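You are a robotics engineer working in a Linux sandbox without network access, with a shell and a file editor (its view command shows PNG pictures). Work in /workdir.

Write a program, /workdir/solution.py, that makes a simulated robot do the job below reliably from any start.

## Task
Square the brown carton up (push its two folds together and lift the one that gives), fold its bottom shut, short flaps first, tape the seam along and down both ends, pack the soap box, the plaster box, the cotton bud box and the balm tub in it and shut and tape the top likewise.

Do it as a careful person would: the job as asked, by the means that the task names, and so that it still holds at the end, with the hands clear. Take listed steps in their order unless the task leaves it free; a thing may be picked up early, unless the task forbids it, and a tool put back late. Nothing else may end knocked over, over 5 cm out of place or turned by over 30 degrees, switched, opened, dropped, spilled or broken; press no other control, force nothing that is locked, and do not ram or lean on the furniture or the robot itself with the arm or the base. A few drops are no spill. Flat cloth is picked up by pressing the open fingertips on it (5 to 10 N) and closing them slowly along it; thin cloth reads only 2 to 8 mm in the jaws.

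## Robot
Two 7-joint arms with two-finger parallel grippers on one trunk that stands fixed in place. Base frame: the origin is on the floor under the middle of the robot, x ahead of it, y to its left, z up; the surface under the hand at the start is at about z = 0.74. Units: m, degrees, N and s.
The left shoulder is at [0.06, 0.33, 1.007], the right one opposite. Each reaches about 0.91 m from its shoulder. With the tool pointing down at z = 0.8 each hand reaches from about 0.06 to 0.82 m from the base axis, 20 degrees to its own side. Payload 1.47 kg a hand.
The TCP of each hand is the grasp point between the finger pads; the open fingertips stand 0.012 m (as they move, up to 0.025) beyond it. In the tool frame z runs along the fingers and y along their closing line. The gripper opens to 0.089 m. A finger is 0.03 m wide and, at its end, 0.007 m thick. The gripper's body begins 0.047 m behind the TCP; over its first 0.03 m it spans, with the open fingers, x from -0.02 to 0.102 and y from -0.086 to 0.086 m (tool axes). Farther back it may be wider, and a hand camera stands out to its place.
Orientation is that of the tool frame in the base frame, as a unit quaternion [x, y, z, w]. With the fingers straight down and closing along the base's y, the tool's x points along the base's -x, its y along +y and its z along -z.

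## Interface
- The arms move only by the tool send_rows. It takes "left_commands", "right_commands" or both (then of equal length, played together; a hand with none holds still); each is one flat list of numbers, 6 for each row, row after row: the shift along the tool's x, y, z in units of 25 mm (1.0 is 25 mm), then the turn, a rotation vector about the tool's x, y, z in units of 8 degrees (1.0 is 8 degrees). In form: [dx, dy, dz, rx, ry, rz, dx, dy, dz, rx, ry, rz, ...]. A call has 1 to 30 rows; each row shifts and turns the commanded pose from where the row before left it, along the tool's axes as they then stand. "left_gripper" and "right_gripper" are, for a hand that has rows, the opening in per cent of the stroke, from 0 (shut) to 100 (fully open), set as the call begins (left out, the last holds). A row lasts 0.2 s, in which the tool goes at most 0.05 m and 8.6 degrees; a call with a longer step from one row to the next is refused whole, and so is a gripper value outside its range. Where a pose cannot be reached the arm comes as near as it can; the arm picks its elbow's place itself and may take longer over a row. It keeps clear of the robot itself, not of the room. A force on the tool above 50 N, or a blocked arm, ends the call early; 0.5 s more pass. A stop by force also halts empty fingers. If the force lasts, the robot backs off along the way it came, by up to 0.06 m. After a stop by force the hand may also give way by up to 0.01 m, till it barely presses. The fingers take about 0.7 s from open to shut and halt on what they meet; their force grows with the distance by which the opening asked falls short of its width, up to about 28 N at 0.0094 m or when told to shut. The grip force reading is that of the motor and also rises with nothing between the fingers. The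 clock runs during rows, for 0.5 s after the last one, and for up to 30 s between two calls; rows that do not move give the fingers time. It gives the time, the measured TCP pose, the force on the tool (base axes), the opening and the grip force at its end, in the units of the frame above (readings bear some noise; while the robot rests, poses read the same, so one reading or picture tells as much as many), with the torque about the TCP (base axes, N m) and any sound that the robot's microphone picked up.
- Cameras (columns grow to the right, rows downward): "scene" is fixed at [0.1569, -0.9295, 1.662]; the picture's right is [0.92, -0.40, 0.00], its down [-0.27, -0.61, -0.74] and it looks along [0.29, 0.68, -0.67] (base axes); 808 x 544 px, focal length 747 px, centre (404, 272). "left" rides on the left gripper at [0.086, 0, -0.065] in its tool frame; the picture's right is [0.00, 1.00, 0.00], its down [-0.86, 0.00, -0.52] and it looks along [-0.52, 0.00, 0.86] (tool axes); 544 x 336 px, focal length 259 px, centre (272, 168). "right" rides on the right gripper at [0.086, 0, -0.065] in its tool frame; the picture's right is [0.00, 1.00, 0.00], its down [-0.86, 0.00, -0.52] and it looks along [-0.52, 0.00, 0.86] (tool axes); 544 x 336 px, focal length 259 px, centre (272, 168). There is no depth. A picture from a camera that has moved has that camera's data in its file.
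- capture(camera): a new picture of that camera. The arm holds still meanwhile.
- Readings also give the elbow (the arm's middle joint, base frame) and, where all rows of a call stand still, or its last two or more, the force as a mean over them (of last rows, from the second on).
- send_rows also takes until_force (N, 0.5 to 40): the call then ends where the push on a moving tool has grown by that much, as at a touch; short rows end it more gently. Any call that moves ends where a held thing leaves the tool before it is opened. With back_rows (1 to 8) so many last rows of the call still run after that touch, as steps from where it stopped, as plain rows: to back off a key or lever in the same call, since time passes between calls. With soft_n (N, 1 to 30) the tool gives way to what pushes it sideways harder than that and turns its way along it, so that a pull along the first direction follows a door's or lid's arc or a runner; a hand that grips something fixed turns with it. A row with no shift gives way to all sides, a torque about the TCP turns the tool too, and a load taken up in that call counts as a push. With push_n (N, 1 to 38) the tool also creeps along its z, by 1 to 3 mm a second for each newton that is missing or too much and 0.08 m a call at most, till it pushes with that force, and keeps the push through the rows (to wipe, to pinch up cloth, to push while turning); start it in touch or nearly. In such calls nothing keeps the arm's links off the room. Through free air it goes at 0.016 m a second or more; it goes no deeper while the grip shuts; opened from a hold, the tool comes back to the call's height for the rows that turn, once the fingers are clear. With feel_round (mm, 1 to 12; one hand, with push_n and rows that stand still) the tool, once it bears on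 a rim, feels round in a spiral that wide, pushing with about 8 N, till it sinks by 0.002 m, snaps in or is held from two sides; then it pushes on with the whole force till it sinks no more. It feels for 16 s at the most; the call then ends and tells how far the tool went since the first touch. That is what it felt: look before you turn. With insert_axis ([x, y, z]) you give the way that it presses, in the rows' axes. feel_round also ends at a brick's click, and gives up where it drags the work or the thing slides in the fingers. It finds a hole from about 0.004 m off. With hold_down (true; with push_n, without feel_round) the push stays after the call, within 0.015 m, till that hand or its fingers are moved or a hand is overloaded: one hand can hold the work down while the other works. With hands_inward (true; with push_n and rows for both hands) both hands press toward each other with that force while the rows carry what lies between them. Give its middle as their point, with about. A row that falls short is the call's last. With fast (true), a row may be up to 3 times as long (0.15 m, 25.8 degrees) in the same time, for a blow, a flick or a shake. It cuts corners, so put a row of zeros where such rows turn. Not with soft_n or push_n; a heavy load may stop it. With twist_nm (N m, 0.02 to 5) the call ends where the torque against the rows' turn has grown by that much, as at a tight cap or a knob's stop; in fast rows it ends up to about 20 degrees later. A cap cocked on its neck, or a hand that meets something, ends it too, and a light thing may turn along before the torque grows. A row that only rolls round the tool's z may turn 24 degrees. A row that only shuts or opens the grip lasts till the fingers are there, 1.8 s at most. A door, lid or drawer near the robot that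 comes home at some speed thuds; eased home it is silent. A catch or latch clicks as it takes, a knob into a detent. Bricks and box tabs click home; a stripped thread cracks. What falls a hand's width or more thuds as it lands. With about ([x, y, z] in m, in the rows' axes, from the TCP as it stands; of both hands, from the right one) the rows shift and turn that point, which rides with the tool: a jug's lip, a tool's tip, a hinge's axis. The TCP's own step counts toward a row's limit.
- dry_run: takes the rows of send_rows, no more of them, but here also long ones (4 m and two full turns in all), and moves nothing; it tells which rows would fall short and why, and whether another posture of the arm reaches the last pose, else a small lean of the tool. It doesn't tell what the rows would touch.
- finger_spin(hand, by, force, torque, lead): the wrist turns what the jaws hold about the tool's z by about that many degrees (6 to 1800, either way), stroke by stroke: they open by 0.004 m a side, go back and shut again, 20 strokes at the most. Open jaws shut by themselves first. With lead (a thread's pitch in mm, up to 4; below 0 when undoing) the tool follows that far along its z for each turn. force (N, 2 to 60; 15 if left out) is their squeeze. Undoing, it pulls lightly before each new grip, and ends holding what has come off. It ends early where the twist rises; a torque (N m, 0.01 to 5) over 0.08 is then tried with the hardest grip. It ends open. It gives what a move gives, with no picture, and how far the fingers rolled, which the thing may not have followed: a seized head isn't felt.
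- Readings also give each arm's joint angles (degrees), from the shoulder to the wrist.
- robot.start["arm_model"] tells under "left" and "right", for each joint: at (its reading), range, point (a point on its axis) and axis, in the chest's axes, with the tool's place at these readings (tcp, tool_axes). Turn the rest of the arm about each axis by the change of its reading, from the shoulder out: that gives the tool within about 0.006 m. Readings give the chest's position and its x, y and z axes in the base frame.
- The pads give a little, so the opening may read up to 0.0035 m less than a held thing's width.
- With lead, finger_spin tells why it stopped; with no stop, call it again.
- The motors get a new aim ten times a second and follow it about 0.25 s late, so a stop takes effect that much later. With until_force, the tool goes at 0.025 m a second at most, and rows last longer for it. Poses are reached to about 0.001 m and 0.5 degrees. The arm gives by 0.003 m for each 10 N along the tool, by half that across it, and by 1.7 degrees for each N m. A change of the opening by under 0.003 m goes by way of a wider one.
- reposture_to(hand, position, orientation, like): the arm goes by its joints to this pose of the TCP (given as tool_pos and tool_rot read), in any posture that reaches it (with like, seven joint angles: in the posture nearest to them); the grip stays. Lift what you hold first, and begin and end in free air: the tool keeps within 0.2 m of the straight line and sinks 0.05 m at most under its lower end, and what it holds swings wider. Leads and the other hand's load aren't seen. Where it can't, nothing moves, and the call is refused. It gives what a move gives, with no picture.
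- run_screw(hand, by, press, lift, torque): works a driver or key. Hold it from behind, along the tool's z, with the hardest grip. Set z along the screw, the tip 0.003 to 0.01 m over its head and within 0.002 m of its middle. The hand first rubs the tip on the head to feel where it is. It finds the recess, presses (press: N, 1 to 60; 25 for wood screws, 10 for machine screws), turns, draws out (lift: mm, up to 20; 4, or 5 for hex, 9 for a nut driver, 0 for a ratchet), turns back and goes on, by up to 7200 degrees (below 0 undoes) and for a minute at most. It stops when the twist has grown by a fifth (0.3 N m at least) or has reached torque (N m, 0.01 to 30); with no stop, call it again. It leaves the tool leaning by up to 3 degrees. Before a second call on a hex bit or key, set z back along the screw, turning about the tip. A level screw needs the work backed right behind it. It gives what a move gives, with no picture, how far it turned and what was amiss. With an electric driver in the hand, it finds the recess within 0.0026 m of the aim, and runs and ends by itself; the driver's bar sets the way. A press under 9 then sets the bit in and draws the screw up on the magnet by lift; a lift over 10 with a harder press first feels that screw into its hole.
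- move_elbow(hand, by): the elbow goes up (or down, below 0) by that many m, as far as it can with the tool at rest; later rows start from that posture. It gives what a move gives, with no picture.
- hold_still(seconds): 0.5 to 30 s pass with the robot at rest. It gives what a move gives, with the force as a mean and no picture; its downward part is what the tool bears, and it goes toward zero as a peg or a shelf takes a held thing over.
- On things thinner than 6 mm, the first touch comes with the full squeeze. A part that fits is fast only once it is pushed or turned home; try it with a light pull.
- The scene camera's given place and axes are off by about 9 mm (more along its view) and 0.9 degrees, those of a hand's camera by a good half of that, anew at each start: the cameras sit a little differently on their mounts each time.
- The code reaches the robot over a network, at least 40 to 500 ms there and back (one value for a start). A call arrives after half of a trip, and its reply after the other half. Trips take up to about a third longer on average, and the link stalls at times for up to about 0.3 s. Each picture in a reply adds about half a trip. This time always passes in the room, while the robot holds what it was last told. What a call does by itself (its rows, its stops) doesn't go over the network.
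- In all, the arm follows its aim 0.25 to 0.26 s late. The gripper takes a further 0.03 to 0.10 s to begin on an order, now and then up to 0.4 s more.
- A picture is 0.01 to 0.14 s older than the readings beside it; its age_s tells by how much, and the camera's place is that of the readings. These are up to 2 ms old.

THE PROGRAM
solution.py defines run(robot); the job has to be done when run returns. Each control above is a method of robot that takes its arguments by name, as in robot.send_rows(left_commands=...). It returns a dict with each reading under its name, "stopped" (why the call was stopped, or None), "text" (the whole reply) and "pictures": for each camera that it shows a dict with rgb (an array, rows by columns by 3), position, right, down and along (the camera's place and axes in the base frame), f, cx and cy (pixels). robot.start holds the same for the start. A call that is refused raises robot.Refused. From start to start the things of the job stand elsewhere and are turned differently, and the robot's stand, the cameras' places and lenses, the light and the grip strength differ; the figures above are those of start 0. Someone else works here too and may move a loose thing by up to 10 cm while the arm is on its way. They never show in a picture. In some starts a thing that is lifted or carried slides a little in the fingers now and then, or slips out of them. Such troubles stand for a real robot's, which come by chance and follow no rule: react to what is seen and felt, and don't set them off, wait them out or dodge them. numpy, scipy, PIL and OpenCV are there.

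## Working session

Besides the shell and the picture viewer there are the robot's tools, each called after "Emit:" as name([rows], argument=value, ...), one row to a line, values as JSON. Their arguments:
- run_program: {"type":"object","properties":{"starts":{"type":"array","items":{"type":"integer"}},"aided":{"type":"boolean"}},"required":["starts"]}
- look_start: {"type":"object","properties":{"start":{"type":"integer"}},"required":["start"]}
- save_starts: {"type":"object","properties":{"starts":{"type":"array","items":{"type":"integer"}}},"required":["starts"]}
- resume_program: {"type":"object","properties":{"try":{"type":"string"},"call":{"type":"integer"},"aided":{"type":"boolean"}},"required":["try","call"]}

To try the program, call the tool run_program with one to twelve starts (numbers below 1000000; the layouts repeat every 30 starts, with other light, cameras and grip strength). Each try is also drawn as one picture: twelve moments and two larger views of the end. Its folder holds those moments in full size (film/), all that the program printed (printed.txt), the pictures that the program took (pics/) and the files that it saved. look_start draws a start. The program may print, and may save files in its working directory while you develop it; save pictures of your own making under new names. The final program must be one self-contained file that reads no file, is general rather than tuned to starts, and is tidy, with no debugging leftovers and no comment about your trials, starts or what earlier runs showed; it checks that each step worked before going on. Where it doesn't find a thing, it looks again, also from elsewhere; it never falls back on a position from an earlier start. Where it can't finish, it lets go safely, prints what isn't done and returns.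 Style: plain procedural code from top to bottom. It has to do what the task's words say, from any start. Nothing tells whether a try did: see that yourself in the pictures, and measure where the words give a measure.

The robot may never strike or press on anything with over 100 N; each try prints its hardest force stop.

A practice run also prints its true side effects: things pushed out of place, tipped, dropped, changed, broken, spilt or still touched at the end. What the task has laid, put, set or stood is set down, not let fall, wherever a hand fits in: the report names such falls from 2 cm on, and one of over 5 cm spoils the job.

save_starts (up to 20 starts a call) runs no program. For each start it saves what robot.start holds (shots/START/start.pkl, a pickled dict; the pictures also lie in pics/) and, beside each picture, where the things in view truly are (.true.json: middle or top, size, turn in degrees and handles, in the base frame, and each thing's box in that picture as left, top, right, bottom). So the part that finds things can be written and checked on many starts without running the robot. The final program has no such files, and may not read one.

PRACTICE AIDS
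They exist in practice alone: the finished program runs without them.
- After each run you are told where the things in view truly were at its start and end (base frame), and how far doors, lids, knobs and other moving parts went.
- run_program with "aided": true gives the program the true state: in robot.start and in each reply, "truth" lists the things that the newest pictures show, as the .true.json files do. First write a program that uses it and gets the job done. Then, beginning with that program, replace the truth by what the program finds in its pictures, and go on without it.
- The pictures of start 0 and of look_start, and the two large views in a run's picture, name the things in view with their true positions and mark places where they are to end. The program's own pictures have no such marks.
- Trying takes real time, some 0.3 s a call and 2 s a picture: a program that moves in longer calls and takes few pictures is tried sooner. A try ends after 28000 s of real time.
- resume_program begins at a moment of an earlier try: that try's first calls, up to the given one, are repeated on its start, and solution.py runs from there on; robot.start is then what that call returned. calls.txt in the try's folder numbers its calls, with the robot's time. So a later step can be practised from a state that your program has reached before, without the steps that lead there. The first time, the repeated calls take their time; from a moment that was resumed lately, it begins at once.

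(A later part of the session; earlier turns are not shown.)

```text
truly, at the start (base frame, m): soap box middle [0.304, 0.429, 0.761], turned -89.0 degrees; brown carton inside top [0.326, -0.005, 0.818], turned -90.0 degrees; plaster box middle [0.306, 0.339, 0.759], turned -89.0 degrees; cotton bud box middle [0.426, 0.431, 0.763], turned -89.0 degrees; balm tub middle [0.428, 0.341, 0.762], turned -89.0 degrees; brown carton left top flap middle [0.456, 0.03, 0.748], turned to 0.0 degrees (shut 90.0, open 0.0); brown carton front top flap middle [0.46, -0.005, 0.742], turned to 0.0 degrees (shut 90.0, open 0.0); brown carton left wall middle [0.371, 0.03, 0.748], turned to 2.0 degrees (shut 90.0, open 0.0); brown carton back top flap middle [0.46, -0.155, 0.751], turned to 0.0 degrees (shut 90.0, open 0.0); brown carton back wall middle [0.371, -0.155, 0.751], turned to 178.0 degrees (shut 90.0, open 0.0); brown carton left bottom flap middle [0.286, 0.03, 0.748], turned to 0.0 degrees (shut 90.0, open 0.0); brown carton right top flap middle [0.456, -0.19, 0.744], turned to -0.0 degrees (shut 90.0, open 0.0); leaflet middle [0.718, -0.075, 0.873], turned -81.0 degrees; brown carton front bottom flap middle [0.282, -0.005, 0.742], turned to 0.0 degrees (shut 90.0, open 0.0); brown carton right wall middle [0.371, -0.19, 0.744], turned to 2.0 degrees (shut 90.0, open 0.0); brown carton back bottom flap middle [0.282, -0.155, 0.751], turned to 0.0 degrees (shut 90.0, open 0.0)
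truly, at the end (base frame, m): brown carton middle [0.49, -0.09, 0.792], turned -92.0 degrees; brown carton right top flap middle [0.41, -0.161, 0.839], turned to 90.0 degrees (shut 90.0, open 0.0); brown carton left top flap middle [0.416, -0.014, 0.839], turned to 90.0 degrees (shut 90.0, open 0.0); brown carton right wall middle [0.409, -0.199, 0.792], turned to 89.8 degrees (shut 90.0, open 0.0); brown carton left wall middle [0.417, 0.024, 0.792], turned to 89.8 degrees (shut 90.0, open 0.0); brown carton back top flap middle [0.374, -0.086, 0.843], turned to 90.3 degrees (shut 90.0, open 0.0); brown carton front top flap middle [0.452, -0.089, 0.843], turned to 90.3 degrees (shut 90.0, open 0.0); red tape gun middle [0.521, -0.435, 0.769], turned 15.0 degrees; brown carton back wall middle [0.336, -0.084, 0.792], turned to 90.2 degrees (shut 90.0, open 0.0); goods board middle [0.367, 0.385, 0.744], turned -89.0 degrees; leaflet middle [0.718, -0.075, 0.873], turned -81.0 degrees
truly, parts that move: brown carton left top flap turns from 90 (shut) to 0 (open) degrees: 0 at the start, 0 to 136.8 on the way, 90 at the end; brown carton front top flap turns from 90 (shut) to 0 (open) degrees: 0 at the start, -2.8 to 90.3 on the way, 90.3 at the end; brown carton left wall turns from 90 (shut) to 0 (open) degrees: 2 at the start, 2 to 135 on the way, 89.8 at the end; brown carton back top flap turns from 90 (shut) to 0 (open) degrees: 0 at the start, -2.7 to 90.3 on the way, 90.3 at the end; brown carton back wall turns from 90 (shut) to 0 (open) degrees: 178 at the start, 45 to 178 on the way, 90.2 at the end; brown carton left bottom flap turns from 90 (shut) to 0 (open) degrees: 0 at the start, 0 to 142.2 on the way, 89.7 at the end; brown carton right top flap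 turns from 90 (shut) to 0 (open) degrees: -0 at the start, -0 to 137.4 on the way, 90 at the end; brown carton front bottom flap turns from 90 (shut) to 0 (open) degrees: 0 at the start, 0 to 90.3 on the way, 90 at the end
Trouble: a thing slipped out of the left hand
Trouble: the soap box sits off its place in the fingers
Trouble: the fingers did not get the stray thing
Trouble: a thing slipped out of the left hand
Trouble: a thing slipped out of the right hand

start 221: the program ran to its end; ended at 1004 s after 506 calls; force stops 0; side effects: none; picture: runs/076_start221/film.png
truly, at the start (base frame, m): brown carton middle [0.521, -0.055, 0.742], turned -90.0 degrees; soap box middle [0.474, 0.255, 0.761], turned -90.0 degrees; brown carton inside top [0.476, -0.055, 0.818], turned -90.0 degrees; plaster box middle [0.474, 0.165, 0.759], turned -90.0 degrees; cotton bud box middle [0.596, 0.255, 0.763], turned -90.0 degrees; balm tub middle [0.596, 0.165, 0.762], turned -90.0 degrees; goods board middle [0.536, 0.21, 0.744], turned -90.0 degrees; brown carton back bottom flap middle [0.432, -0.205, 0.751], turned to 0.0 degrees (shut 90.0, open 0.0); brown carton back wall middle [0.521, -0.205, 0.751], turned to 178.0 degrees (shut 90.0, open 0.0); brown carton front bottom flap middle [0.432, -0.055, 0.742], turned to 0.0 degrees (shut 90.0, open 0.0); brown carton left bottom flap middle [0.436, -0.02, 0.748], turned to 0.0 degrees (shut 90.0, open 0.0); brown carton left wall middle [0.521, -0.02, 0.748], turned to 2.0 degrees (shut 90.0, open 0.0); brown carton back top flap middle [0.61, -0.205, 0.751], turned to 0.0 degrees (shut 90.0, open 0.0); brown carton front top flap middle [0.61, -0.055, 0.742], turned to 0.0 degrees (shut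 90.0, open 0.0); brown carton left top flap middle [0.606, -0.02, 0.748], turned to 0.0 degrees (shut 90.0, open 0.0)
truly, at the end (base frame, m): brown carton middle [0.521, -0.086, 0.792], turned -93.0 degrees; brown carton left top flap middle [0.448, -0.009, 0.839], turned to 90.0 degrees (shut 90.0, open 0.0); brown carton right top flap middle [0.44, -0.156, 0.839], turned to 90.0 degrees (shut 90.0, open 0.0); brown carton left wall middle [0.45, 0.029, 0.792], turned to 89.4 degrees (shut 90.0, open 0.0); brown carton right wall middle [0.438, -0.194, 0.792], turned to 89.4 degrees (shut 90.0, open 0.0); goods board middle [0.536, 0.21, 0.744], turned -90.0 degrees; brown carton front top flap middle [0.483, -0.084, 0.843], turned to 90.3 degrees (shut 90.0, open 0.0); brown carton back top flap middle [0.405, -0.081, 0.843], turned to 90.3 degrees (shut 90.0, open 0.0); brown carton back wall middle [0.367, -0.079, 0.792], turned to 90.6 degrees (shut 90.0, open 0.0); red tape gun middle [0.602, -0.451, 0.769], turned 0.0 degrees
truly, parts that move: brown carton back bottom flap turns from 90 (shut) to 0 (open) degrees: 0 at the start, 0 to 90.3 on the way, 90 at the end; brown carton back wall turns from 90 (shut) to 0 (open) degrees: 178 at the start, 45 to 178 on the way, 90.6 at the end; brown carton front bottom flap turns from 90 (shut) to 0 (open) degrees: 0 at the start, 0 to 90.3 on the way, 90 at the end; brown carton left bottom flap turns from 90 (shut) to 0 (open) degrees: 0 at the start, 0 to 140.9 on the way, 89.7 at the end; brown carton left wall turns from 90 (shut) to 0 (open) degrees: 2 at the start, 2 to 135 on the way, 89.4 at the end; brown carton back top flap turns from 90 (shut) to 0 (open) degrees: 0 at the start, -4.4 to 90.3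 on the way, 90.3 at the end; brown carton front top flap turns from 90 (shut) to 0 (open) degrees: 0 at the start, -2.7 to 90.3 on the way, 90.3 at the end; brown carton left top flap turns from 90 (shut) to 0 (open) degrees: 0 at the start, 0 to 137.7 on the way, 90 at the end

start 222: the program ran to its end; ended at 1457 s after 656 calls; force stops 0; side effects: none; picture: runs/076_start222/film.png
truly, at the start (base frame, m): brown carton middle [0.471, -0.005, 0.742], turned -90.0 degrees; soap box middle [0.424, 0.305, 0.761], turned -90.0 degrees; brown carton inside top [0.426, -0.005, 0.818], turned -90.0 degrees; plaster box middle [0.424, 0.215, 0.759], turned -90.0 degrees; cotton bud box middle [0.546, 0.305, 0.763], turned -90.0 degrees; balm tub middle [0.546, 0.215, 0.762], turned -90.0 degrees; brown carton back wall middle [0.471, -0.155, 0.751], turned to 178.0 degrees (shut 90.0, open 0.0); brown carton back top flap middle [0.56, -0.155, 0.751], turned to 0.0 degrees (shut 90.0, open 0.0); brown carton back bottom flap middle [0.382, -0.155, 0.751], turned to 0.0 degrees (shut 90.0, open 0.0); brown carton left wall middle [0.471, 0.03, 0.748], turned to 2.0 degrees (shut 90.0, open 0.0); brown carton front top flap middle [0.56, -0.005, 0.742], turned to 0.0 degrees (shut 90.0, open 0.0); goods board middle [0.486, 0.26, 0.744], turned -90.0 degrees; brown carton front bottom flap middle [0.382, -0.005, 0.742], turned to 0.0 degrees (shut 90.0, open 0.0); brown carton left top flap middle [0.556, 0.03, 0.748], turned to 0.0 degrees (shut 90.0, open 0.0); brown carton left bottom flap middle [0.386, 0.03, 0.748], turned to 0.0 degrees (shut 90.0, open 0.0); leaflet middle [0.803, -0.063, 0.873], turned -82.0 degrees
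truly, at the end (base frame, m): brown carton middle [0.48, -0.091, 0.792], turned -92.0 degrees; brown carton right top flap middle [0.4, -0.162, 0.839], turned to 90.0 degrees (shut 90.0, open 0.0); brown carton left top flap middle [0.406, -0.015, 0.839], turned to 90.0 degrees (shut 90.0, open 0.0); brown carton left wall middle [0.407, 0.023, 0.792], turned to 89.8 degrees (shut 90.0, open 0.0); brown carton right wall middle [0.399, -0.2, 0.792], turned to 89.8 degrees (shut 90.0, open 0.0); brown carton back top flap middle [0.364, -0.087, 0.843], turned to 90.3 degrees (shut 90.0, open 0.0); brown carton front top flap middle [0.442, -0.09, 0.843], turned to 90.3 degrees (shut 90.0, open 0.0); goods board middle [0.486, 0.26, 0.744], turned -90.0 degrees; brown carton back wall middle [0.326, -0.086, 0.792], turned to 90.2 degrees (shut 90.0, open 0.0); red tape gun middle [0.603, -0.426, 0.769], turned 17.0 degrees
truly, parts that move: brown carton back wall turns from 90 (shut) to 0 (open) degrees: 178 at the start, 45 to 178 on the way, 90.2 at the end; brown carton back top flap turns from 90 (shut) to 0 (open) degrees: 0 at the start, -2.3 to 90.3 on the way, 90.3 at the end; brown carton back bottom flap turns from 90 (shut) to 0 (open) degrees: 0 at the start, 0 to 90.3 on the way, 90 at the end; brown carton left wall turns from 90 (shut) to 0 (open) degrees: 2 at the start, 2 to 135 on the way, 89.8 at the end; brown carton front top flap turns from 90 (shut) to 0 (open) degrees: 0 at the start, -2.8 to 90.3 on the way, 90.3 at the end; brown carton front bottom flap turns from 90 (shut) to 0 (open) degrees: 0 at the start, 0 to 90.3 on the way, 90 at the end; brown carton left top flap turns from 90 (shut) to 0 (open) degrees: 0 at the start, 0 to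 138.4 on the way, 90 at the end; brown carton left bottom flap turns from 90 (shut) to 0 (open) degrees: 0 at the start, 0 to 140.1 on the way, 89.7 at the end
Trouble: a thing slipped out of the right hand
Trouble: a thing slipped out of the right hand

start 223: the program ran to its end; ended at 1017 s after 508 calls; force stops 0; side effects: none; picture: runs/076_start223/film.png
truly, at the start (base frame, m): brown carton middle [0.571, -0.055, 0.742], turned -90.0 degrees; soap box middle [0.524, 0.255, 0.761], turned -90.0 degrees; brown carton inside top [0.526, -0.055, 0.818], turned -90.0 degrees; plaster box middle [0.524, 0.165, 0.759], turned -90.0 degrees; cotton bud box middle [0.646, 0.255, 0.763], turned -90.0 degrees; balm tub middle [0.646, 0.165, 0.762], turned -90.0 degrees; brown carton back bottom flap middle [0.482, -0.205, 0.751], turned to 0.0 degrees (shut 90.0, open 0.0); brown carton front bottom flap middle [0.482, -0.055, 0.742], turned to 0.0 degrees (shut 90.0, open 0.0); brown carton left bottom flap middle [0.486, -0.02, 0.748], turned to 0.0 degrees (shut 90.0, open 0.0); brown carton right bottom flap middle [0.486, -0.24, 0.744], turned to -0.0 degrees (shut 90.0, open 0.0); brown carton back wall middle [0.571, -0.205, 0.751], turned to 178.0 degrees (shut 90.0, open 0.0); brown carton left wall middle [0.571, -0.02, 0.748], turned to 2.0 degrees (shut 90.0, open 0.0); brown carton right wall middle [0.571, -0.24, 0.744], turned to 2.0 degrees (shut 90.0, open 0.0); goods board middle [0.586, 0.21, 0.744], turned -90.0 degrees; brown carton back top flap middle [0.66, -0.205, 0.751], turned to 0.0 degrees (shut 90.0, open 0.0); brown carton front top flap middle [0.66, -0.055, 0.742], turned to 0.0 degrees (shut 90.0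, open 0.0)
truly, at the end (base frame, m): brown carton middle [0.563, -0.088, 0.792], turned -91.0 degrees; brown carton left top flap middle [0.488, -0.013, 0.839], turned to 90.0 degrees (shut 90.0, open 0.0); brown carton right top flap middle [0.485, -0.16, 0.839], turned to 90.0 degrees (shut 90.0, open 0.0); brown carton left wall middle [0.488, 0.025, 0.792], turned to 89.6 degrees (shut 90.0, open 0.0); brown carton right wall middle [0.484, -0.199, 0.792], turned to 89.6 degrees (shut 90.0, open 0.0); goods board middle [0.586, 0.21, 0.744], turned -90.0 degrees; brown carton back top flap middle [0.448, -0.087, 0.843], turned to 90.3 degrees (shut 90.0, open 0.0); brown carton front top flap middle [0.525, -0.087, 0.843], turned to 90.3 degrees (shut 90.0, open 0.0); brown carton back wall middle [0.409, -0.086, 0.792], turned to 90.4 degrees (shut 90.0, open 0.0); red tape gun middle [0.65, -0.453, 0.769], turned -4.0 degrees
truly, parts that move: brown carton back bottom flap turns from 90 (shut) to 0 (open) degrees: 0 at the start, 0 to 90.3 on the way, 90 at the end; brown carton front bottom flap turns from 90 (shut) to 0 (open) degrees: 0 at the start, 0 to 90.3 on the way, 90 at the end; brown carton left bottom flap turns from 90 (shut) to 0 (open) degrees: 0 at the start, 0 to 140.9 on the way, 89.7 at the end; brown carton right bottom flap turns from 90 (shut) to 0 (open) degrees: -0 at the start, -0 to 140.9 on the way, 89.7 at the end; brown carton back wall turns from 90 (shut) to 0 (open) degrees: 178 at the start, 45 to 178 on the way, 90.4 at the end; brown carton left wall turns from 90 (shut) to 0 (open) degrees: 2 at the start, 2 to 135 on the way, 89.6 at the end; brown carton right wall turns from 90 (shut) to 0 (open) degrees: 2 at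 the start, 2 to 135 on the way, 89.6 at the end; brown carton back top flap turns from 90 (shut) to 0 (open) degrees: 0 at the start, -3.4 to 90.3 on the way, 90.3 at the end

start 224: the program ran to its end; ended at 1006 s after 507 calls; force stops 0; side effects: none; picture: runs/076_start224/film.png
truly, at the start (base frame, m): brown carton middle [0.471, -0.055, 0.742], turned -90.0 degrees; soap box middle [0.424, 0.255, 0.761], turned -90.0 degrees; brown carton inside top [0.426, -0.055, 0.818], turned -90.0 degrees; plaster box middle [0.424, 0.165, 0.759], turned -90.0 degrees; cotton bud box middle [0.546, 0.255, 0.763], turned -90.0 degrees; balm tub middle [0.546, 0.165, 0.762], turned -90.0 degrees; goods board middle [0.486, 0.21, 0.744], turned -90.0 degrees; brown carton back wall middle [0.471, -0.205, 0.751], turned to 178.0 degrees (shut 90.0, open 0.0); brown carton back bottom flap middle [0.382, -0.205, 0.751], turned to 0.0 degrees (shut 90.0, open 0.0); brown carton back top flap middle [0.56, -0.205, 0.751], turned to 0.0 degrees (shut 90.0, open 0.0); brown carton front bottom flap middle [0.382, -0.055, 0.742], turned to 0.0 degrees (shut 90.0, open 0.0); brown carton left wall middle [0.471, -0.02, 0.748], turned to 2.0 degrees (shut 90.0, open 0.0); brown carton left bottom flap middle [0.386, -0.02, 0.748], turned to 0.0 degrees (shut 90.0, open 0.0); brown carton front top flap middle [0.56, -0.055, 0.742], turned to 0.0 degrees (shut 90.0, open 0.0); brown carton left top flap middle [0.556, -0.02, 0.748], turned to 0.0 degrees (shut 90.0, open 0.0); red tape gun middle [0.495, -0.448, 0.769], turned -8.0 degrees
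truly, at the end (base frame, m): brown carton middle [0.481, -0.088, 0.792], turned -92.0 degrees; brown carton right top flap middle [0.401, -0.16, 0.839], turned to 90.0 degrees (shut 90.0, open 0.0); brown carton left top flap middle [0.407, -0.012, 0.839], turned to 90.0 degrees (shut 90.0, open 0.0); brown carton right wall middle [0.4, -0.198, 0.792], turned to 89.5 degrees (shut 90.0, open 0.0); brown carton left wall middle [0.409, 0.026, 0.792], turned to 89.5 degrees (shut 90.0, open 0.0); goods board middle [0.486, 0.21, 0.744], turned -90.0 degrees; brown carton back top flap middle [0.366, -0.085, 0.843], turned to 90.3 degrees (shut 90.0, open 0.0); brown carton front top flap middle [0.443, -0.087, 0.843], turned to 90.3 degrees (shut 90.0, open 0.0); red tape gun middle [0.492, -0.446, 0.769], turned -8.0 degrees; brown carton back wall middle [0.328, -0.084, 0.792], turned to 90.5 degrees (shut 90.0, open 0.0)
truly, parts that move: brown carton back wall turns from 90 (shut) to 0 (open) degrees: 178 at the start, 45 to 178 on the way, 90.5 at the end; brown carton back bottom flap turns from 90 (shut) to 0 (open) degrees: 0 at the start, 0 to 90.3 on the way, 90 at the end; brown carton back top flap turns from 90 (shut) to 0 (open) degrees: 0 at the start, -3.5 to 90.3 on the way, 90.3 at the end; brown carton front bottom flap turns from 90 (shut) to 0 (open) degrees: 0 at the start, 0 to 90.3 on the way, 90 at the end; brown carton left wall turns from 90 (shut) to 0 (open) degrees: 2 at the start, 2 to 135 on the way, 89.5 at the end; brown carton left bottom flap turns from 90 (shut) to 0 (open) degrees: 0 at the start, 0 to 142.2 on the way, 89.7 at the end; brown carton front top flap turns from 90 (shut) to 0 (open) degrees: 0 at the start, -2.8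 to 90.3 on the way, 90.3 at the end; brown carton left top flap turns from 90 (shut) to 0 (open) degrees: 0 at the start, 0 to 135.7 on the way, 90 at the end

start 225: the program ran to its end; ended at 1563 s after 763 calls; force stops 0; side effects: none; picture: runs/076_start225/film.png
truly, at the start (base frame, m): brown carton middle [0.471, -0.055, 0.742], turned -90.0 degrees; soap box middle [0.424, 0.255, 0.761], turned -90.0 degrees; brown carton inside top [0.426, -0.055, 0.818], turned -90.0 degrees; plaster box middle [0.424, 0.165, 0.759], turned -90.0 degrees; cotton bud box middle [0.546, 0.255, 0.763], turned -90.0 degrees; balm tub middle [0.546, 0.165, 0.762], turned -90.0 degrees; goods board middle [0.486, 0.21, 0.744], turned -90.0 degrees; brown carton back wall middle [0.471, -0.205, 0.751], turned to 178.0 degrees (shut 90.0, open 0.0); brown carton back bottom flap middle [0.382, -0.205, 0.751], turned to 0.0 degrees (shut 90.0, open 0.0); brown carton right wall middle [0.471, -0.24, 0.744], turned to 2.0 degrees (shut 90.0, open 0.0); brown carton right bottom flap middle [0.386, -0.24, 0.744], turned to -0.0 degrees (shut 90.0, open 0.0); brown carton back top flap middle [0.56, -0.205, 0.751], turned to 0.0 degrees (shut 90.0, open 0.0); brown carton front bottom flap middle [0.382, -0.055, 0.742], turned to 0.0 degrees (shut 90.0, open 0.0); brown carton right top flap middle [0.556, -0.24, 0.744], turned to -0.0 degrees (shut 90.0, open 0.0); brown carton left wall middle [0.471, -0.02, 0.748], turned to 2.0 degrees (shut 90.0, open 0.0); brown carton left bottom flap middle [0.386, -0.02, 0.748], turned to 0.0 degrees (shut 90.0, open 0.0)
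truly, at the end (base frame, m): brown carton middle [0.488, -0.086, 0.792], turned -91.0 degrees; brown carton right top flap middle [0.41, -0.158, 0.839], turned to 90.0 degrees (shut 90.0, open 0.0); brown carton left top flap middle [0.413, -0.011, 0.839], turned to 90.0 degrees (shut 90.0, open 0.0); brown carton right wall middle [0.409, -0.196, 0.792], turned to 89.9 degrees (shut 90.0, open 0.0); brown carton left wall middle [0.414, 0.027, 0.792], turned to 89.9 degrees (shut 90.0, open 0.0); goods board middle [0.486, 0.21, 0.744], turned -90.0 degrees; brown carton back top flap middle [0.373, -0.084, 0.843], turned to 90.3 degrees (shut 90.0, open 0.0); brown carton front top flap middle [0.45, -0.085, 0.843], turned to 90.3 degrees (shut 90.0, open 0.0); brown carton back wall middle [0.335, -0.083, 0.792], turned to 90.1 degrees (shut 90.0, open 0.0); red tape gun middle [0.558, -0.467, 0.769], turned 2.0 degrees
truly, parts that move: brown carton back wall turns from 90 (shut) to 0 (open) degrees: 178 at the start, 45 to 178 on the way, 90.1 at the end; brown carton back bottom flap turns from 90 (shut) to 0 (open) degrees: 0 at the start, 0 to 90.3 on the way, 90 at the end; brown carton right wall turns from 90 (shut) to 0 (open) degrees: 2 at the start, 2 to 135 on the way, 89.9 at the end; brown carton right bottom flap turns from 90 (shut) to 0 (open) degrees: -0 at the start, -0 to 142.1 on the way, 89.7 at the end; brown carton back top flap turns from 90 (shut) to 0 (open) degrees: 0 at the start, -4.2 to 90.3 on the way, 90.3 at the end; brown carton front bottom flap turns from 90 (shut) to 0 (open) degrees: 0 at the start, 0 to 90.3 on the way, 90 at the end; brown carton right top flap turns from 90 (shut) to 0 (open) degrees: -0 at the start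, -0.1 to 136.3 on the way, 90 at the end; brown carton left wall turns from 90 (shut) to 0 (open) degrees: 2 at the start, 2 to 135 on the way, 89.9 at the end
Trouble: the tape gun does not hang in the fingers as it should
Trouble: a thing slipped out of the right hand
Trouble: a thing slipped out of the right hand
Trouble: the tape gun does not hang in the fingers as it should

start 226: the program ran to its end; ended at 1084 s after 505 calls; force stops 0; side effects: none; picture: runs/076_start226/film.png
truly, at the start (base frame, m): brown carton middle [0.471, -0.055, 0.742], turned -90.0 degrees; soap box middle [0.424, 0.255, 0.761], turned -90.0 degrees; brown carton inside top [0.426, -0.055, 0.818], turned -90.0 degrees; plaster box middle [0.424, 0.165, 0.759], turned -90.0 degrees; cotton bud box middle [0.546, 0.255, 0.763], turned -90.0 degrees; balm tub middle [0.546, 0.165, 0.762], turned -90.0 degrees; goods board middle [0.486, 0.21, 0.744], turned -90.0 degrees; brown carton back wall middle [0.471, -0.205, 0.751], turned to 178.0 degrees (shut 90.0, open 0.0); brown carton back bottom flap middle [0.382, -0.205, 0.751], turned to 0.0 degrees (shut 90.0, open 0.0); brown carton back top flap middle [0.56, -0.205, 0.751], turned to 0.0 degrees (shut 90.0, open 0.0); brown carton front bottom flap middle [0.382, -0.055, 0.742], turned to 0.0 degrees (shut 90.0, open 0.0); brown carton left wall middle [0.471, -0.02, 0.748], turned to 2.0 degrees (shut 90.0, open 0.0); brown carton left bottom flap middle [0.386, -0.02, 0.748], turned to 0.0 degrees (shut 90.0, open 0.0); brown carton front top flap middle [0.56, -0.055, 0.742], turned to 0.0 degrees (shut 90.0, open 0.0); brown carton left top flap middle [0.556, -0.02, 0.748], turned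 to 0.0 degrees (shut 90.0, open 0.0); red tape gun middle [0.608, -0.432, 0.769], turned 2.0 degrees
truly, at the end (base frame, m): brown carton middle [0.481, -0.092, 0.792], turned -93.0 degrees; brown carton right top flap middle [0.4, -0.162, 0.839], turned to 90.0 degrees (shut 90.0, open 0.0); brown carton left top flap middle [0.409, -0.014, 0.839], turned to 90.0 degrees (shut 90.0, open 0.0); brown carton right wall middle [0.398, -0.2, 0.792], turned to 89.6 degrees (shut 90.0, open 0.0); brown carton left wall middle [0.411, 0.024, 0.792], turned to 89.6 degrees (shut 90.0, open 0.0); goods board middle [0.486, 0.21, 0.744], turned -90.0 degrees; brown carton back top flap middle [0.366, -0.086, 0.843], turned to 90.3 degrees (shut 90.0, open 0.0); brown carton front top flap middle [0.443, -0.09, 0.843], turned to 90.3 degrees (shut 90.0, open 0.0); brown carton back wall middle [0.328, -0.084, 0.792], turned to 90.4 degrees (shut 90.0, open 0.0); red tape gun middle [0.604, -0.432, 0.769], turned 2.0 degrees
truly, parts that move: brown carton back wall turns from 90 (shut) to 0 (open) degrees: 178 at the start, 45 to 178 on the way, 90.4 at the end; brown carton back bottom flap turns from 90 (shut) to 0 (open) degrees: 0 at the start, 0 to 90.3 on the way, 90 at the end; brown carton back top flap turns from 90 (shut) to 0 (open) degrees: 0 at the start, -3.5 to 90.3 on the way, 90.3 at the end; brown carton front bottom flap turns from 90 (shut) to 0 (open) degrees: 0 at the start, 0 to 90.3 on the way, 90 at the end; brown carton left wall turns from 90 (shut) to 0 (open) degrees: 2 at the start, 2 to 135 on the way, 89.6 at the end; brown carton left bottom flap turns from 90 (shut) to 0 (open) degrees: 0 at the start, 0 to 140.5 on the way, 89.7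 at the end; brown carton front top flap turns from 90 (shut) to 0 (open) degrees: 0 at the start, -1.8 to 90.3 on the way, 90.3 at the end; brown carton left top flap turns from 90 (shut) to 0 (open) degrees: 0 at the start, 0 to 137.4 on the way, 90 at the end

start 227: the program ran to its end; ended at 1112 s after 503 calls; force stops 0; side effects: none; picture: runs/076_start227/film.png
truly, at the start (base frame, m): brown carton middle [0.471, 0.045, 0.742], turned -90.0 degrees; soap box middle [0.424, 0.355, 0.761], turned -90.0 degrees; brown carton inside top [0.426, 0.045, 0.818], turned -90.0 degrees; plaster box middle [0.424, 0.265, 0.759], turned -90.0 degrees; cotton bud box middle [0.546, 0.355, 0.763], turned -90.0 degrees; balm tub middle [0.546, 0.265, 0.762], turned -90.0 degrees; brown carton back wall middle [0.471, -0.105, 0.751], turned to 178.0 degrees (shut 90.0, open 0.0); brown carton back bottom flap middle [0.382, -0.105, 0.751], turned to 0.0 degrees (shut 90.0, open 0.0); brown carton back top flap middle [0.56, -0.105, 0.751], turned to 0.0 degrees (shut 90.0, open 0.0); brown carton left wall middle [0.471, 0.08, 0.748], turned to 2.0 degrees (shut 90.0, open 0.0); brown carton front bottom flap middle [0.382, 0.045, 0.742], turned to 0.0 degrees (shut 90.0, open 0.0); brown carton left bottom flap middle [0.386, 0.08, 0.748], turned to 0.0 degrees (shut 90.0, open 0.0); brown carton front top flap middle [0.56, 0.045, 0.742], turned to 0.0 degrees (shut 90.0, open 0.0); brown carton left top flap middle [0.556, 0.08, 0.748], turned to 0.0 degrees (shut 90.0, open 0.0); goods board middle [0.486, 0.31, 0.744], turned -90.0 degrees; red tape gun middle [0.547, -0.346, 0.769], turned 3.0 degrees
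truly, at the end (base frame, m): brown carton middle [0.478, -0.095, 0.792], turned -92.0 degrees; brown carton right top flap middle [0.397, -0.165, 0.839], turned to 90.0 degrees (shut 90.0, open 0.0); brown carton left top flap middle [0.404, -0.018, 0.839], turned to 90.0 degrees (shut 90.0, open 0.0); brown carton right wall middle [0.396, -0.204, 0.792], turned to 89.7 degrees (shut 90.0, open 0.0); brown carton left wall middle [0.405, 0.02, 0.792], turned to 89.7 degrees (shut 90.0, open 0.0); brown carton back top flap middle [0.362, -0.091, 0.843], turned to 90.3 degrees (shut 90.0, open 0.0); brown carton front top flap middle [0.439, -0.093, 0.843], turned to 90.3 degrees (shut 90.0, open 0.0); red tape gun middle [0.534, -0.351, 0.769], turned 2.0 degrees; goods board middle [0.486, 0.31, 0.744], turned -90.0 degrees; brown carton back wall middle [0.324, -0.089, 0.792], turned to 90.3 degrees (shut 90.0, open 0.0)
truly, parts that move: brown carton back wall turns from 90 (shut) to 0 (open) degrees: 178 at the start, 45 to 178 on the way, 90.3 at the end; brown carton back bottom flap turns from 90 (shut) to 0 (open) degrees: 0 at the start, 0 to 90.3 on the way, 90 at the end; brown carton back top flap turns from 90 (shut) to 0 (open) degrees: 0 at the start, -3.5 to 90.3 on the way, 90.3 at the end; brown carton left wall turns from 90 (shut) to 0 (open) degrees: 2 at the start, 2 to 135 on the way, 89.7 at the end; brown carton front bottom flap turns from 90 (shut) to 0 (open) degrees: 0 at the start, 0 to 90.3 on the way, 90 at the end; brown carton left bottom flap turns from 90 (shut) to 0 (open) degrees: 0 at the start, 0 to 142.2 on the way, 89.7 at the end; brown carton front top flap turns from 90 (shut) to 0 (open) degrees: 0 at the start,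 -2.5 to 90.3 on the way, 90.3 at the end; brown carton left top flap turns from 90 (shut) to 0 (open) degrees: 0 at the start, 0 to 137.1 on the way, 90 at the end

start 228: the program ran to its end; ended at 1133 s after 564 calls; force stops 0; side effects: none; picture: runs/076_start228/film.png
truly, at the start (base frame, m): brown carton middle [0.421, -0.055, 0.742], turned -90.0 degrees; soap box middle [0.374, 0.255, 0.761], turned -90.0 degrees; brown carton inside top [0.376, -0.055, 0.818], turned -90.0 degrees; plaster box middle [0.374, 0.165, 0.759], turned -90.0 degrees; cotton bud box middle [0.496, 0.255, 0.763], turned -90.0 degrees; balm tub middle [0.496, 0.165, 0.762], turned -90.0 degrees; brown carton back wall middle [0.421, -0.205, 0.751], turned to 178.0 degrees (shut 90.0, open 0.0); brown carton back top flap middle [0.51, -0.205, 0.751], turned to 0.0 degrees (shut 90.0, open 0.0); brown carton left wall middle [0.421, -0.02, 0.748], turned to 2.0 degrees (shut 90.0, open 0.0); brown carton front top flap middle [0.51, -0.055, 0.742], turned to 0.0 degrees (shut 90.0, open 0.0); brown carton left top flap middle [0.506, -0.02, 0.748], turned to 0.0 degrees (shut 90.0, open 0.0); goods board middle [0.436, 0.21, 0.744], turned -90.0 degrees; brown carton back bottom flap middle [0.332, -0.205, 0.751], turned to 0.0 degrees (shut 90.0, open 0.0); brown carton front bottom flap middle [0.332, -0.055, 0.742], turned to 0.0 degrees (shut 90.0, open 0.0); brown carton left bottom flap middle [0.336, -0.02, 0.748], turned to 0.0 degrees (shut 90.0, open 0.0); leaflet middle [0.778, -0.119, 0.873], turned -98.0 degrees
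truly, at the end (base frame, m): brown carton middle [0.485, -0.091, 0.792], turned -94.0 degrees; brown carton right top flap middle [0.404, -0.161, 0.839], turned to 90.0 degrees (shut 90.0, open 0.0); brown carton left top flap middle [0.414, -0.014, 0.839], turned to 90.0 degrees (shut 90.0, open 0.0); brown carton right wall middle [0.402, -0.199, 0.792], turned to 89.5 degrees (shut 90.0, open 0.0); brown carton left wall middle [0.416, 0.025, 0.792], turned to 89.5 degrees (shut 90.0, open 0.0); goods board middle [0.436, 0.21, 0.744], turned -90.0 degrees; brown carton back top flap middle [0.37, -0.085, 0.843], turned to 90.3 degrees (shut 90.0, open 0.0); brown carton front top flap middle [0.447, -0.089, 0.843], turned to 90.3 degrees (shut 90.0, open 0.0); red tape gun middle [0.507, -0.456, 0.769], turned 4.0 degrees; brown carton back wall middle [0.332, -0.083, 0.792], turned to 90.5 degrees (shut 90.0, open 0.0); leaflet middle [0.778, -0.119, 0.873], turned -98.0 degrees
truly, parts that move: brown carton back wall turns from 90 (shut) to 0 (open) degrees: 178 at the start, 45 to 178 on the way, 90.5 at the end; brown carton back top flap turns from 90 (shut) to 0 (open) degrees: 0 at the start, -4 to 90.3 on the way, 90.3 at the end; brown carton left wall turns from 90 (shut) to 0 (open) degrees: 2 at the start, 2 to 135 on the way, 89.5 at the end; brown carton front top flap turns from 90 (shut) to 0 (open) degrees: 0 at the start, -2.6 to 90.3 on the way, 90.3 at the end; brown carton left top flap turns from 90 (shut) to 0 (open) degrees: 0 at the start, 0 to 137 on the way, 90 at the end; brown carton back bottom flap turns from 90 (shut) to 0 (open) degrees: 0 at the start, 0 to 90.3 on the way, 90 at the end; brown carton front bottom flap turns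 from 90 (shut) to 0 (open) degrees: 0 at the start, 0 to 90.3 on the way, 90 at the end; brown carton left bottom flap turns from 90 (shut) to 0 (open) degrees: 0 at the start, 0 to 141.2 on the way, 89.7 at the end
Trouble: a thing slipped out of the left hand
```

```bash
cd /workdir && ls runs/076_start217 runs/076_start217/film && ls runs/076_start217/pics | wc -l && ls runs/076_start217/pics | tr '\n' ' ' && cat dev/pics.py && for s in $(seq 217 228); do echo "$s: $(cat runs/076_start$s/printed.txt | tr '\n' '|')"; done
```

```text
runs/076_start217:
calls.txt
film
film.png
pics
printed.txt
solution.py

runs/076_start217/film:
00_0s.png
01_38s.png
02_88s.png
03_135s.png
04_211s.png
05_263s.png
06_371s.png
07_465s.png
08_643s.png
09_889s.png
10_987s.png
11_1146s.png
162
000_left.json 000_left.png 000_right.json 000_right.png 000_scene.json 000_scene.png 006_right.json 006_right.png 012_left.json 012_left.png 015_left.json 015_left.png 016_right.json 016_right.png 022_left.json 022_left.png 023_right.json 023_right.png 054_left.json 054_left.png 055_right.json 055_right.png 061_left.json 061_left.png 062_right.json 062_right.png 072_left.json 072_left.png 073_right.json 073_right.png 087_left.json 087_left.png 088_right.json 088_right.png 099_left.json 099_left.png 100_right.json 100_right.png 106_left.json 106_left.png 107_right.json 107_right.png 119_right.json 119_right.png 123_right.json 123_right.png 127_right.json 127_right.png 136_right.json 136_right.png 143_right.json 143_right.png 210_right.json 210_right.png 218_right.json 218_right.png 226_left.json 226_left.png 227_right.json 227_right.png 232_left.json 232_left.png 233_right.json 233_right.png 242_left.json 242_left.png 243_right.json 243_right.png 248_left.json 248_left.png 249_right.json 249_right.png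 258_left.json 258_left.png 259_right.json 259_right.png 264_left.json 264_left.png 267_left.json 267_left.png 276_left.json 276_left.png 277_right.json 277_right.png 292_left.json 292_left.png 293_right.json 293_right.png 303_left.json 303_left.png 304_right.json 304_right.png 309_left.json 309_left.png 312_left.json 312_left.png 321_left.json 321_left.png 322_right.json 322_right.png 336_left.json 336_left.png 337_right.json 337_right.png 343_left.json 343_left.png 346_left.json 346_left.png 354_left.json 354_left.png 355_right.json 355_right.png 370_left.json 370_left.png 371_right.json 371_right.png 381_left.json 381_left.png 382_right.json 382_right.png 386_left.json 386_left.png 389_left.json 389_left.png 397_left.json 397_left.png 398_right.json 398_right.png 413_left.json 413_left.png 414_right.json 414_right.png 424_left.json 424_left.png 425_right.json 425_right.png 435_left.json 435_left.png 436_right.json 436_right.png 442_left.json 442_left.png 443_right.json 443_right.png 453_right.json 453_right.png 459_right.json 459_right.png 462_right.json 462_right.png 470_right.json 470_right.png 476_right.json 476_right.png 542_right.json 542_right.png 549_right.json 549_right.png 556_left.json 556_left.png 557_right.json 557_right.png # pics.py try cols n1,n2,...: montage of a try's own pictures
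import sys,glob
from PIL import Image, ImageDraw
d=glob.glob('/workdir/runs/%s*'%sys.argv[1])[0]; c=int(sys.argv[2]); F=[f for n in sys.argv[3].split(',') for f in sorted(glob.glob(d+'/pics/%03d_*.png'%int(n)))]
w=min(544,1400//c); h=w*336//544; M=Image.new('RGB',(c*w,-(-len(F)//c)*h))
for i,f in enumerate(F):
    im=Image.open(f).convert('RGB').resize((w,h),Image.LANCZOS); ImageDraw.Draw(im).text((2,2),f.split('/')[-1],fill=(0,0,255)); M.paste(im,(i%c*w,i//c*h))
M.save('/workdir/tmp/m.png')
217: 
218: 
219: 
220: Trouble: a thing slipped out of the left hand|Trouble: the soap box sits off its place in the fingers|Trouble: the fingers did not get the stray thing|Trouble: a thing slipped out of the left hand|Trouble: a thing slipped out of the right hand|
221: 
222: Trouble: a thing slipped out of the right hand|Trouble: a thing slipped out of the right hand|
223: 
224: 
225: Trouble: the tape gun does not hang in the fingers as it should|Trouble: a thing slipped out of the right hand|Trouble: a thing slipped out of the right hand|Trouble: the tape gun does not hang in the fingers as it should|
226: 
227: 
228: Trouble: a thing slipped out of the left hand|
```

View /workdir/runs/076_start220/film.png

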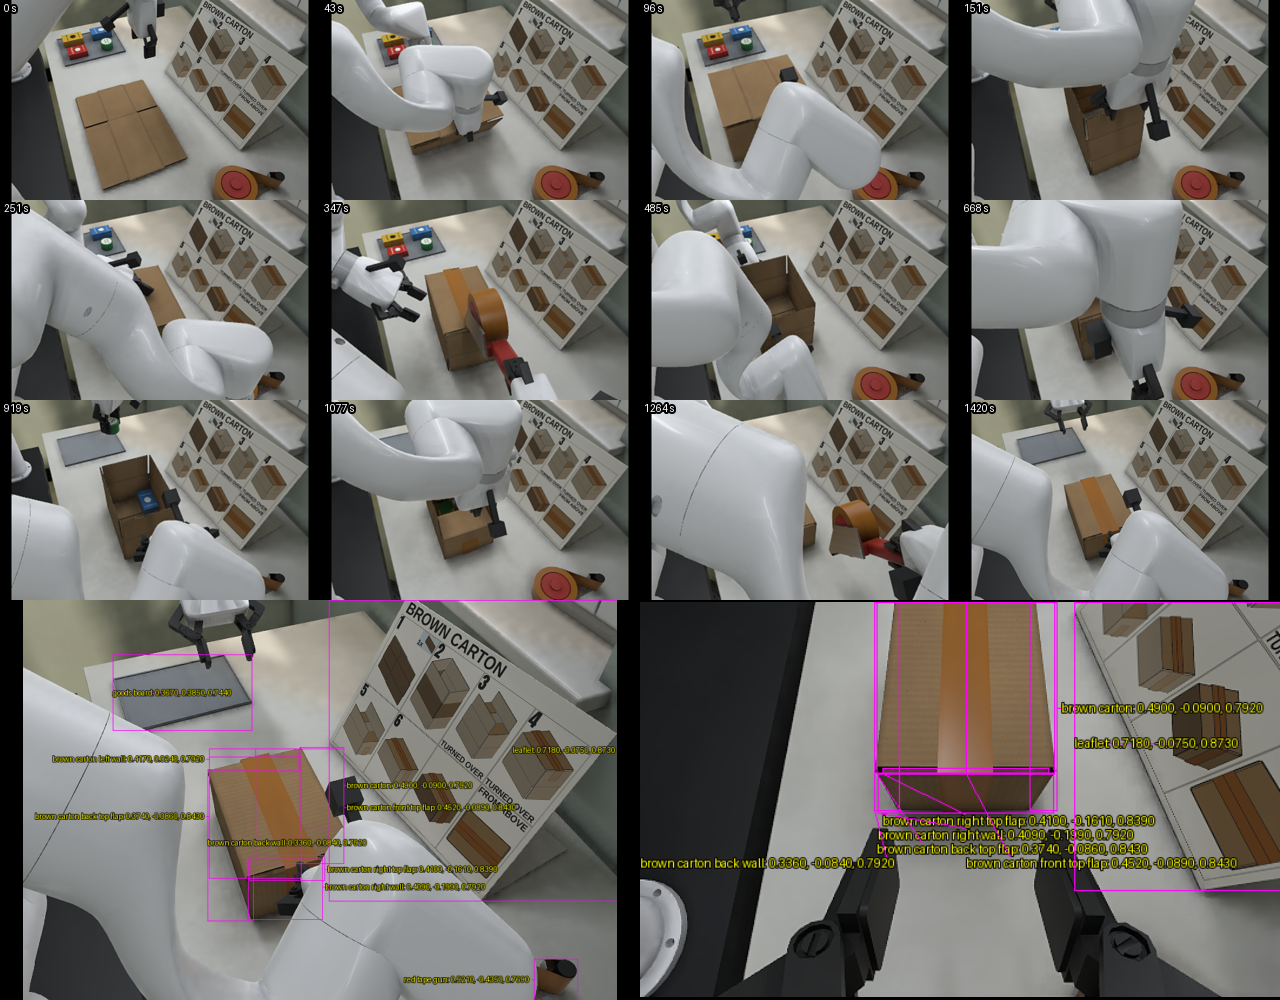

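```bash
cd /workdir && sed -n 1,638p src/c_steps.py | grep -n "^def " && sed -n '/^def run/,$p' src/d_mend.py && head -30 runs/076_start217/calls.txt
```

```text
3:def approach_carton(poses_at, wrist=None, widths=None, others=()):
18:def look_down(hand, x, y, height=0.45, lean=0):
26:def survey():
46:def front_wall(box):
52:def pressed_together(u, least):
56:def square_up():
114:def at_ends(point, u, tilt, reach):
121:def over_ends(box):
125:def work_spot(stance):
132:def in_place(box):
136:def approach_work(*arguments, **options):
143:def carry_carton(tilt, end_tilt, stance):
176:def fold_short_flaps():
205:def from_near(box):
211:def on_seam(box, s, lift):
216:def fold_long_flaps():
255:def check_hold():
266:def about_nose(gun, angle, lean, lift=0.0, at=GUN_GRIP):
274:def level(gun):
279:def lift_gun(gun):
307:def pinched():
312:def check_seat():
319:def take_gun():
328:def return_gun():
351:def at_home(gun):
355:def gun_at(box, s, height, lean, aside=0.0):
363:def roller_state(box, lean):
378:def roll(box, state, by, angle, push, lean=None):
399:def bring_gun(box):
412:def tape_seam():
475:def shut_and_tape():
493:def find_good(name):
504:def between_fingers(name):
509:def over_good(name, good, lift):
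517:def handy(name, good):
524:def in_carton(good):
529:def take_good(name):
562:def inside(box, end, aside, lift, lean=0.0, pitch=6.0, along=0.05):
569:def free_quarters():
574:def put_in(name, end, side):
605:def leave_carton(box, end):
611:def push_to_wall(name, end, good):
624:def pack(name):
def run(robot):
    S.clear()
    S.update({"robot": robot, "now": robot.start, "heard": [], "white": {}, "holding": {}, "way out": {hand: [] for hand in HANDS},
              "shelf": np.array([2.0, 0, 0]), "astray": None, "stance": "lying", "rolled": False, "strips": [], "packed": {}, "reached": []})
    S.update({hand: measured(hand) for hand in HANDS})
    steps = [("find the carton", survey), ("square the carton", square_up),
             ("stand it bottom up", carry_carton, -10, 80, "bottom up"),
             ("fold the bottom's short flaps", fold_short_flaps), ("shut and tape the bottom", shut_and_tape),
             ("lay it on its side", carry_carton, 80, -10, "lying"), ("stand it upright", carry_carton, 80, -10, "upright"),
             *[("pack the " + name, pack, name) for name in GOODS],
             ("fold the top's short flaps", fold_short_flaps), ("shut and tape the top", shut_and_tape)]
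    while steps and attempt(*steps[0][1:]):
        steps.pop(0)
    if steps:
        print("Not done:", ", ".join(step[0] for step in steps))
        with suppress(Trouble, robot.Refused):
            let_go()
1 2.1 s reposture_to
2 4.3 s reposture_to
3 6.6 s reposture_to
4 8.2 s send_rows
5 8.6 s capture
6 11.0 s reposture_to
7 13.2 s reposture_to
8 15.4 s reposture_to
9 17.0 s send_rows
10 17.4 s capture
11 21.2 s send_rows
12 21.5 s capture
13 22.1 s capture
14 25.0 s reposture_to
15 26.8 s reposture_to
16 29.2 s reposture_to
17 31.2 s send_rows
18 31.6 s capture
19 32.2 s capture
20 37.9 s send_rows
21 39.2 s send_rows
22 42.6 s send_rows
23 49.4 s send_rows
24 51.8 s send_rows
25 53.8 s send_rows
26 56.4 s send_rows
27 57.9 s send_rows
28 59.3 s send_rows
29 61.0 s send_rows
30 64.8 s send_rows
```

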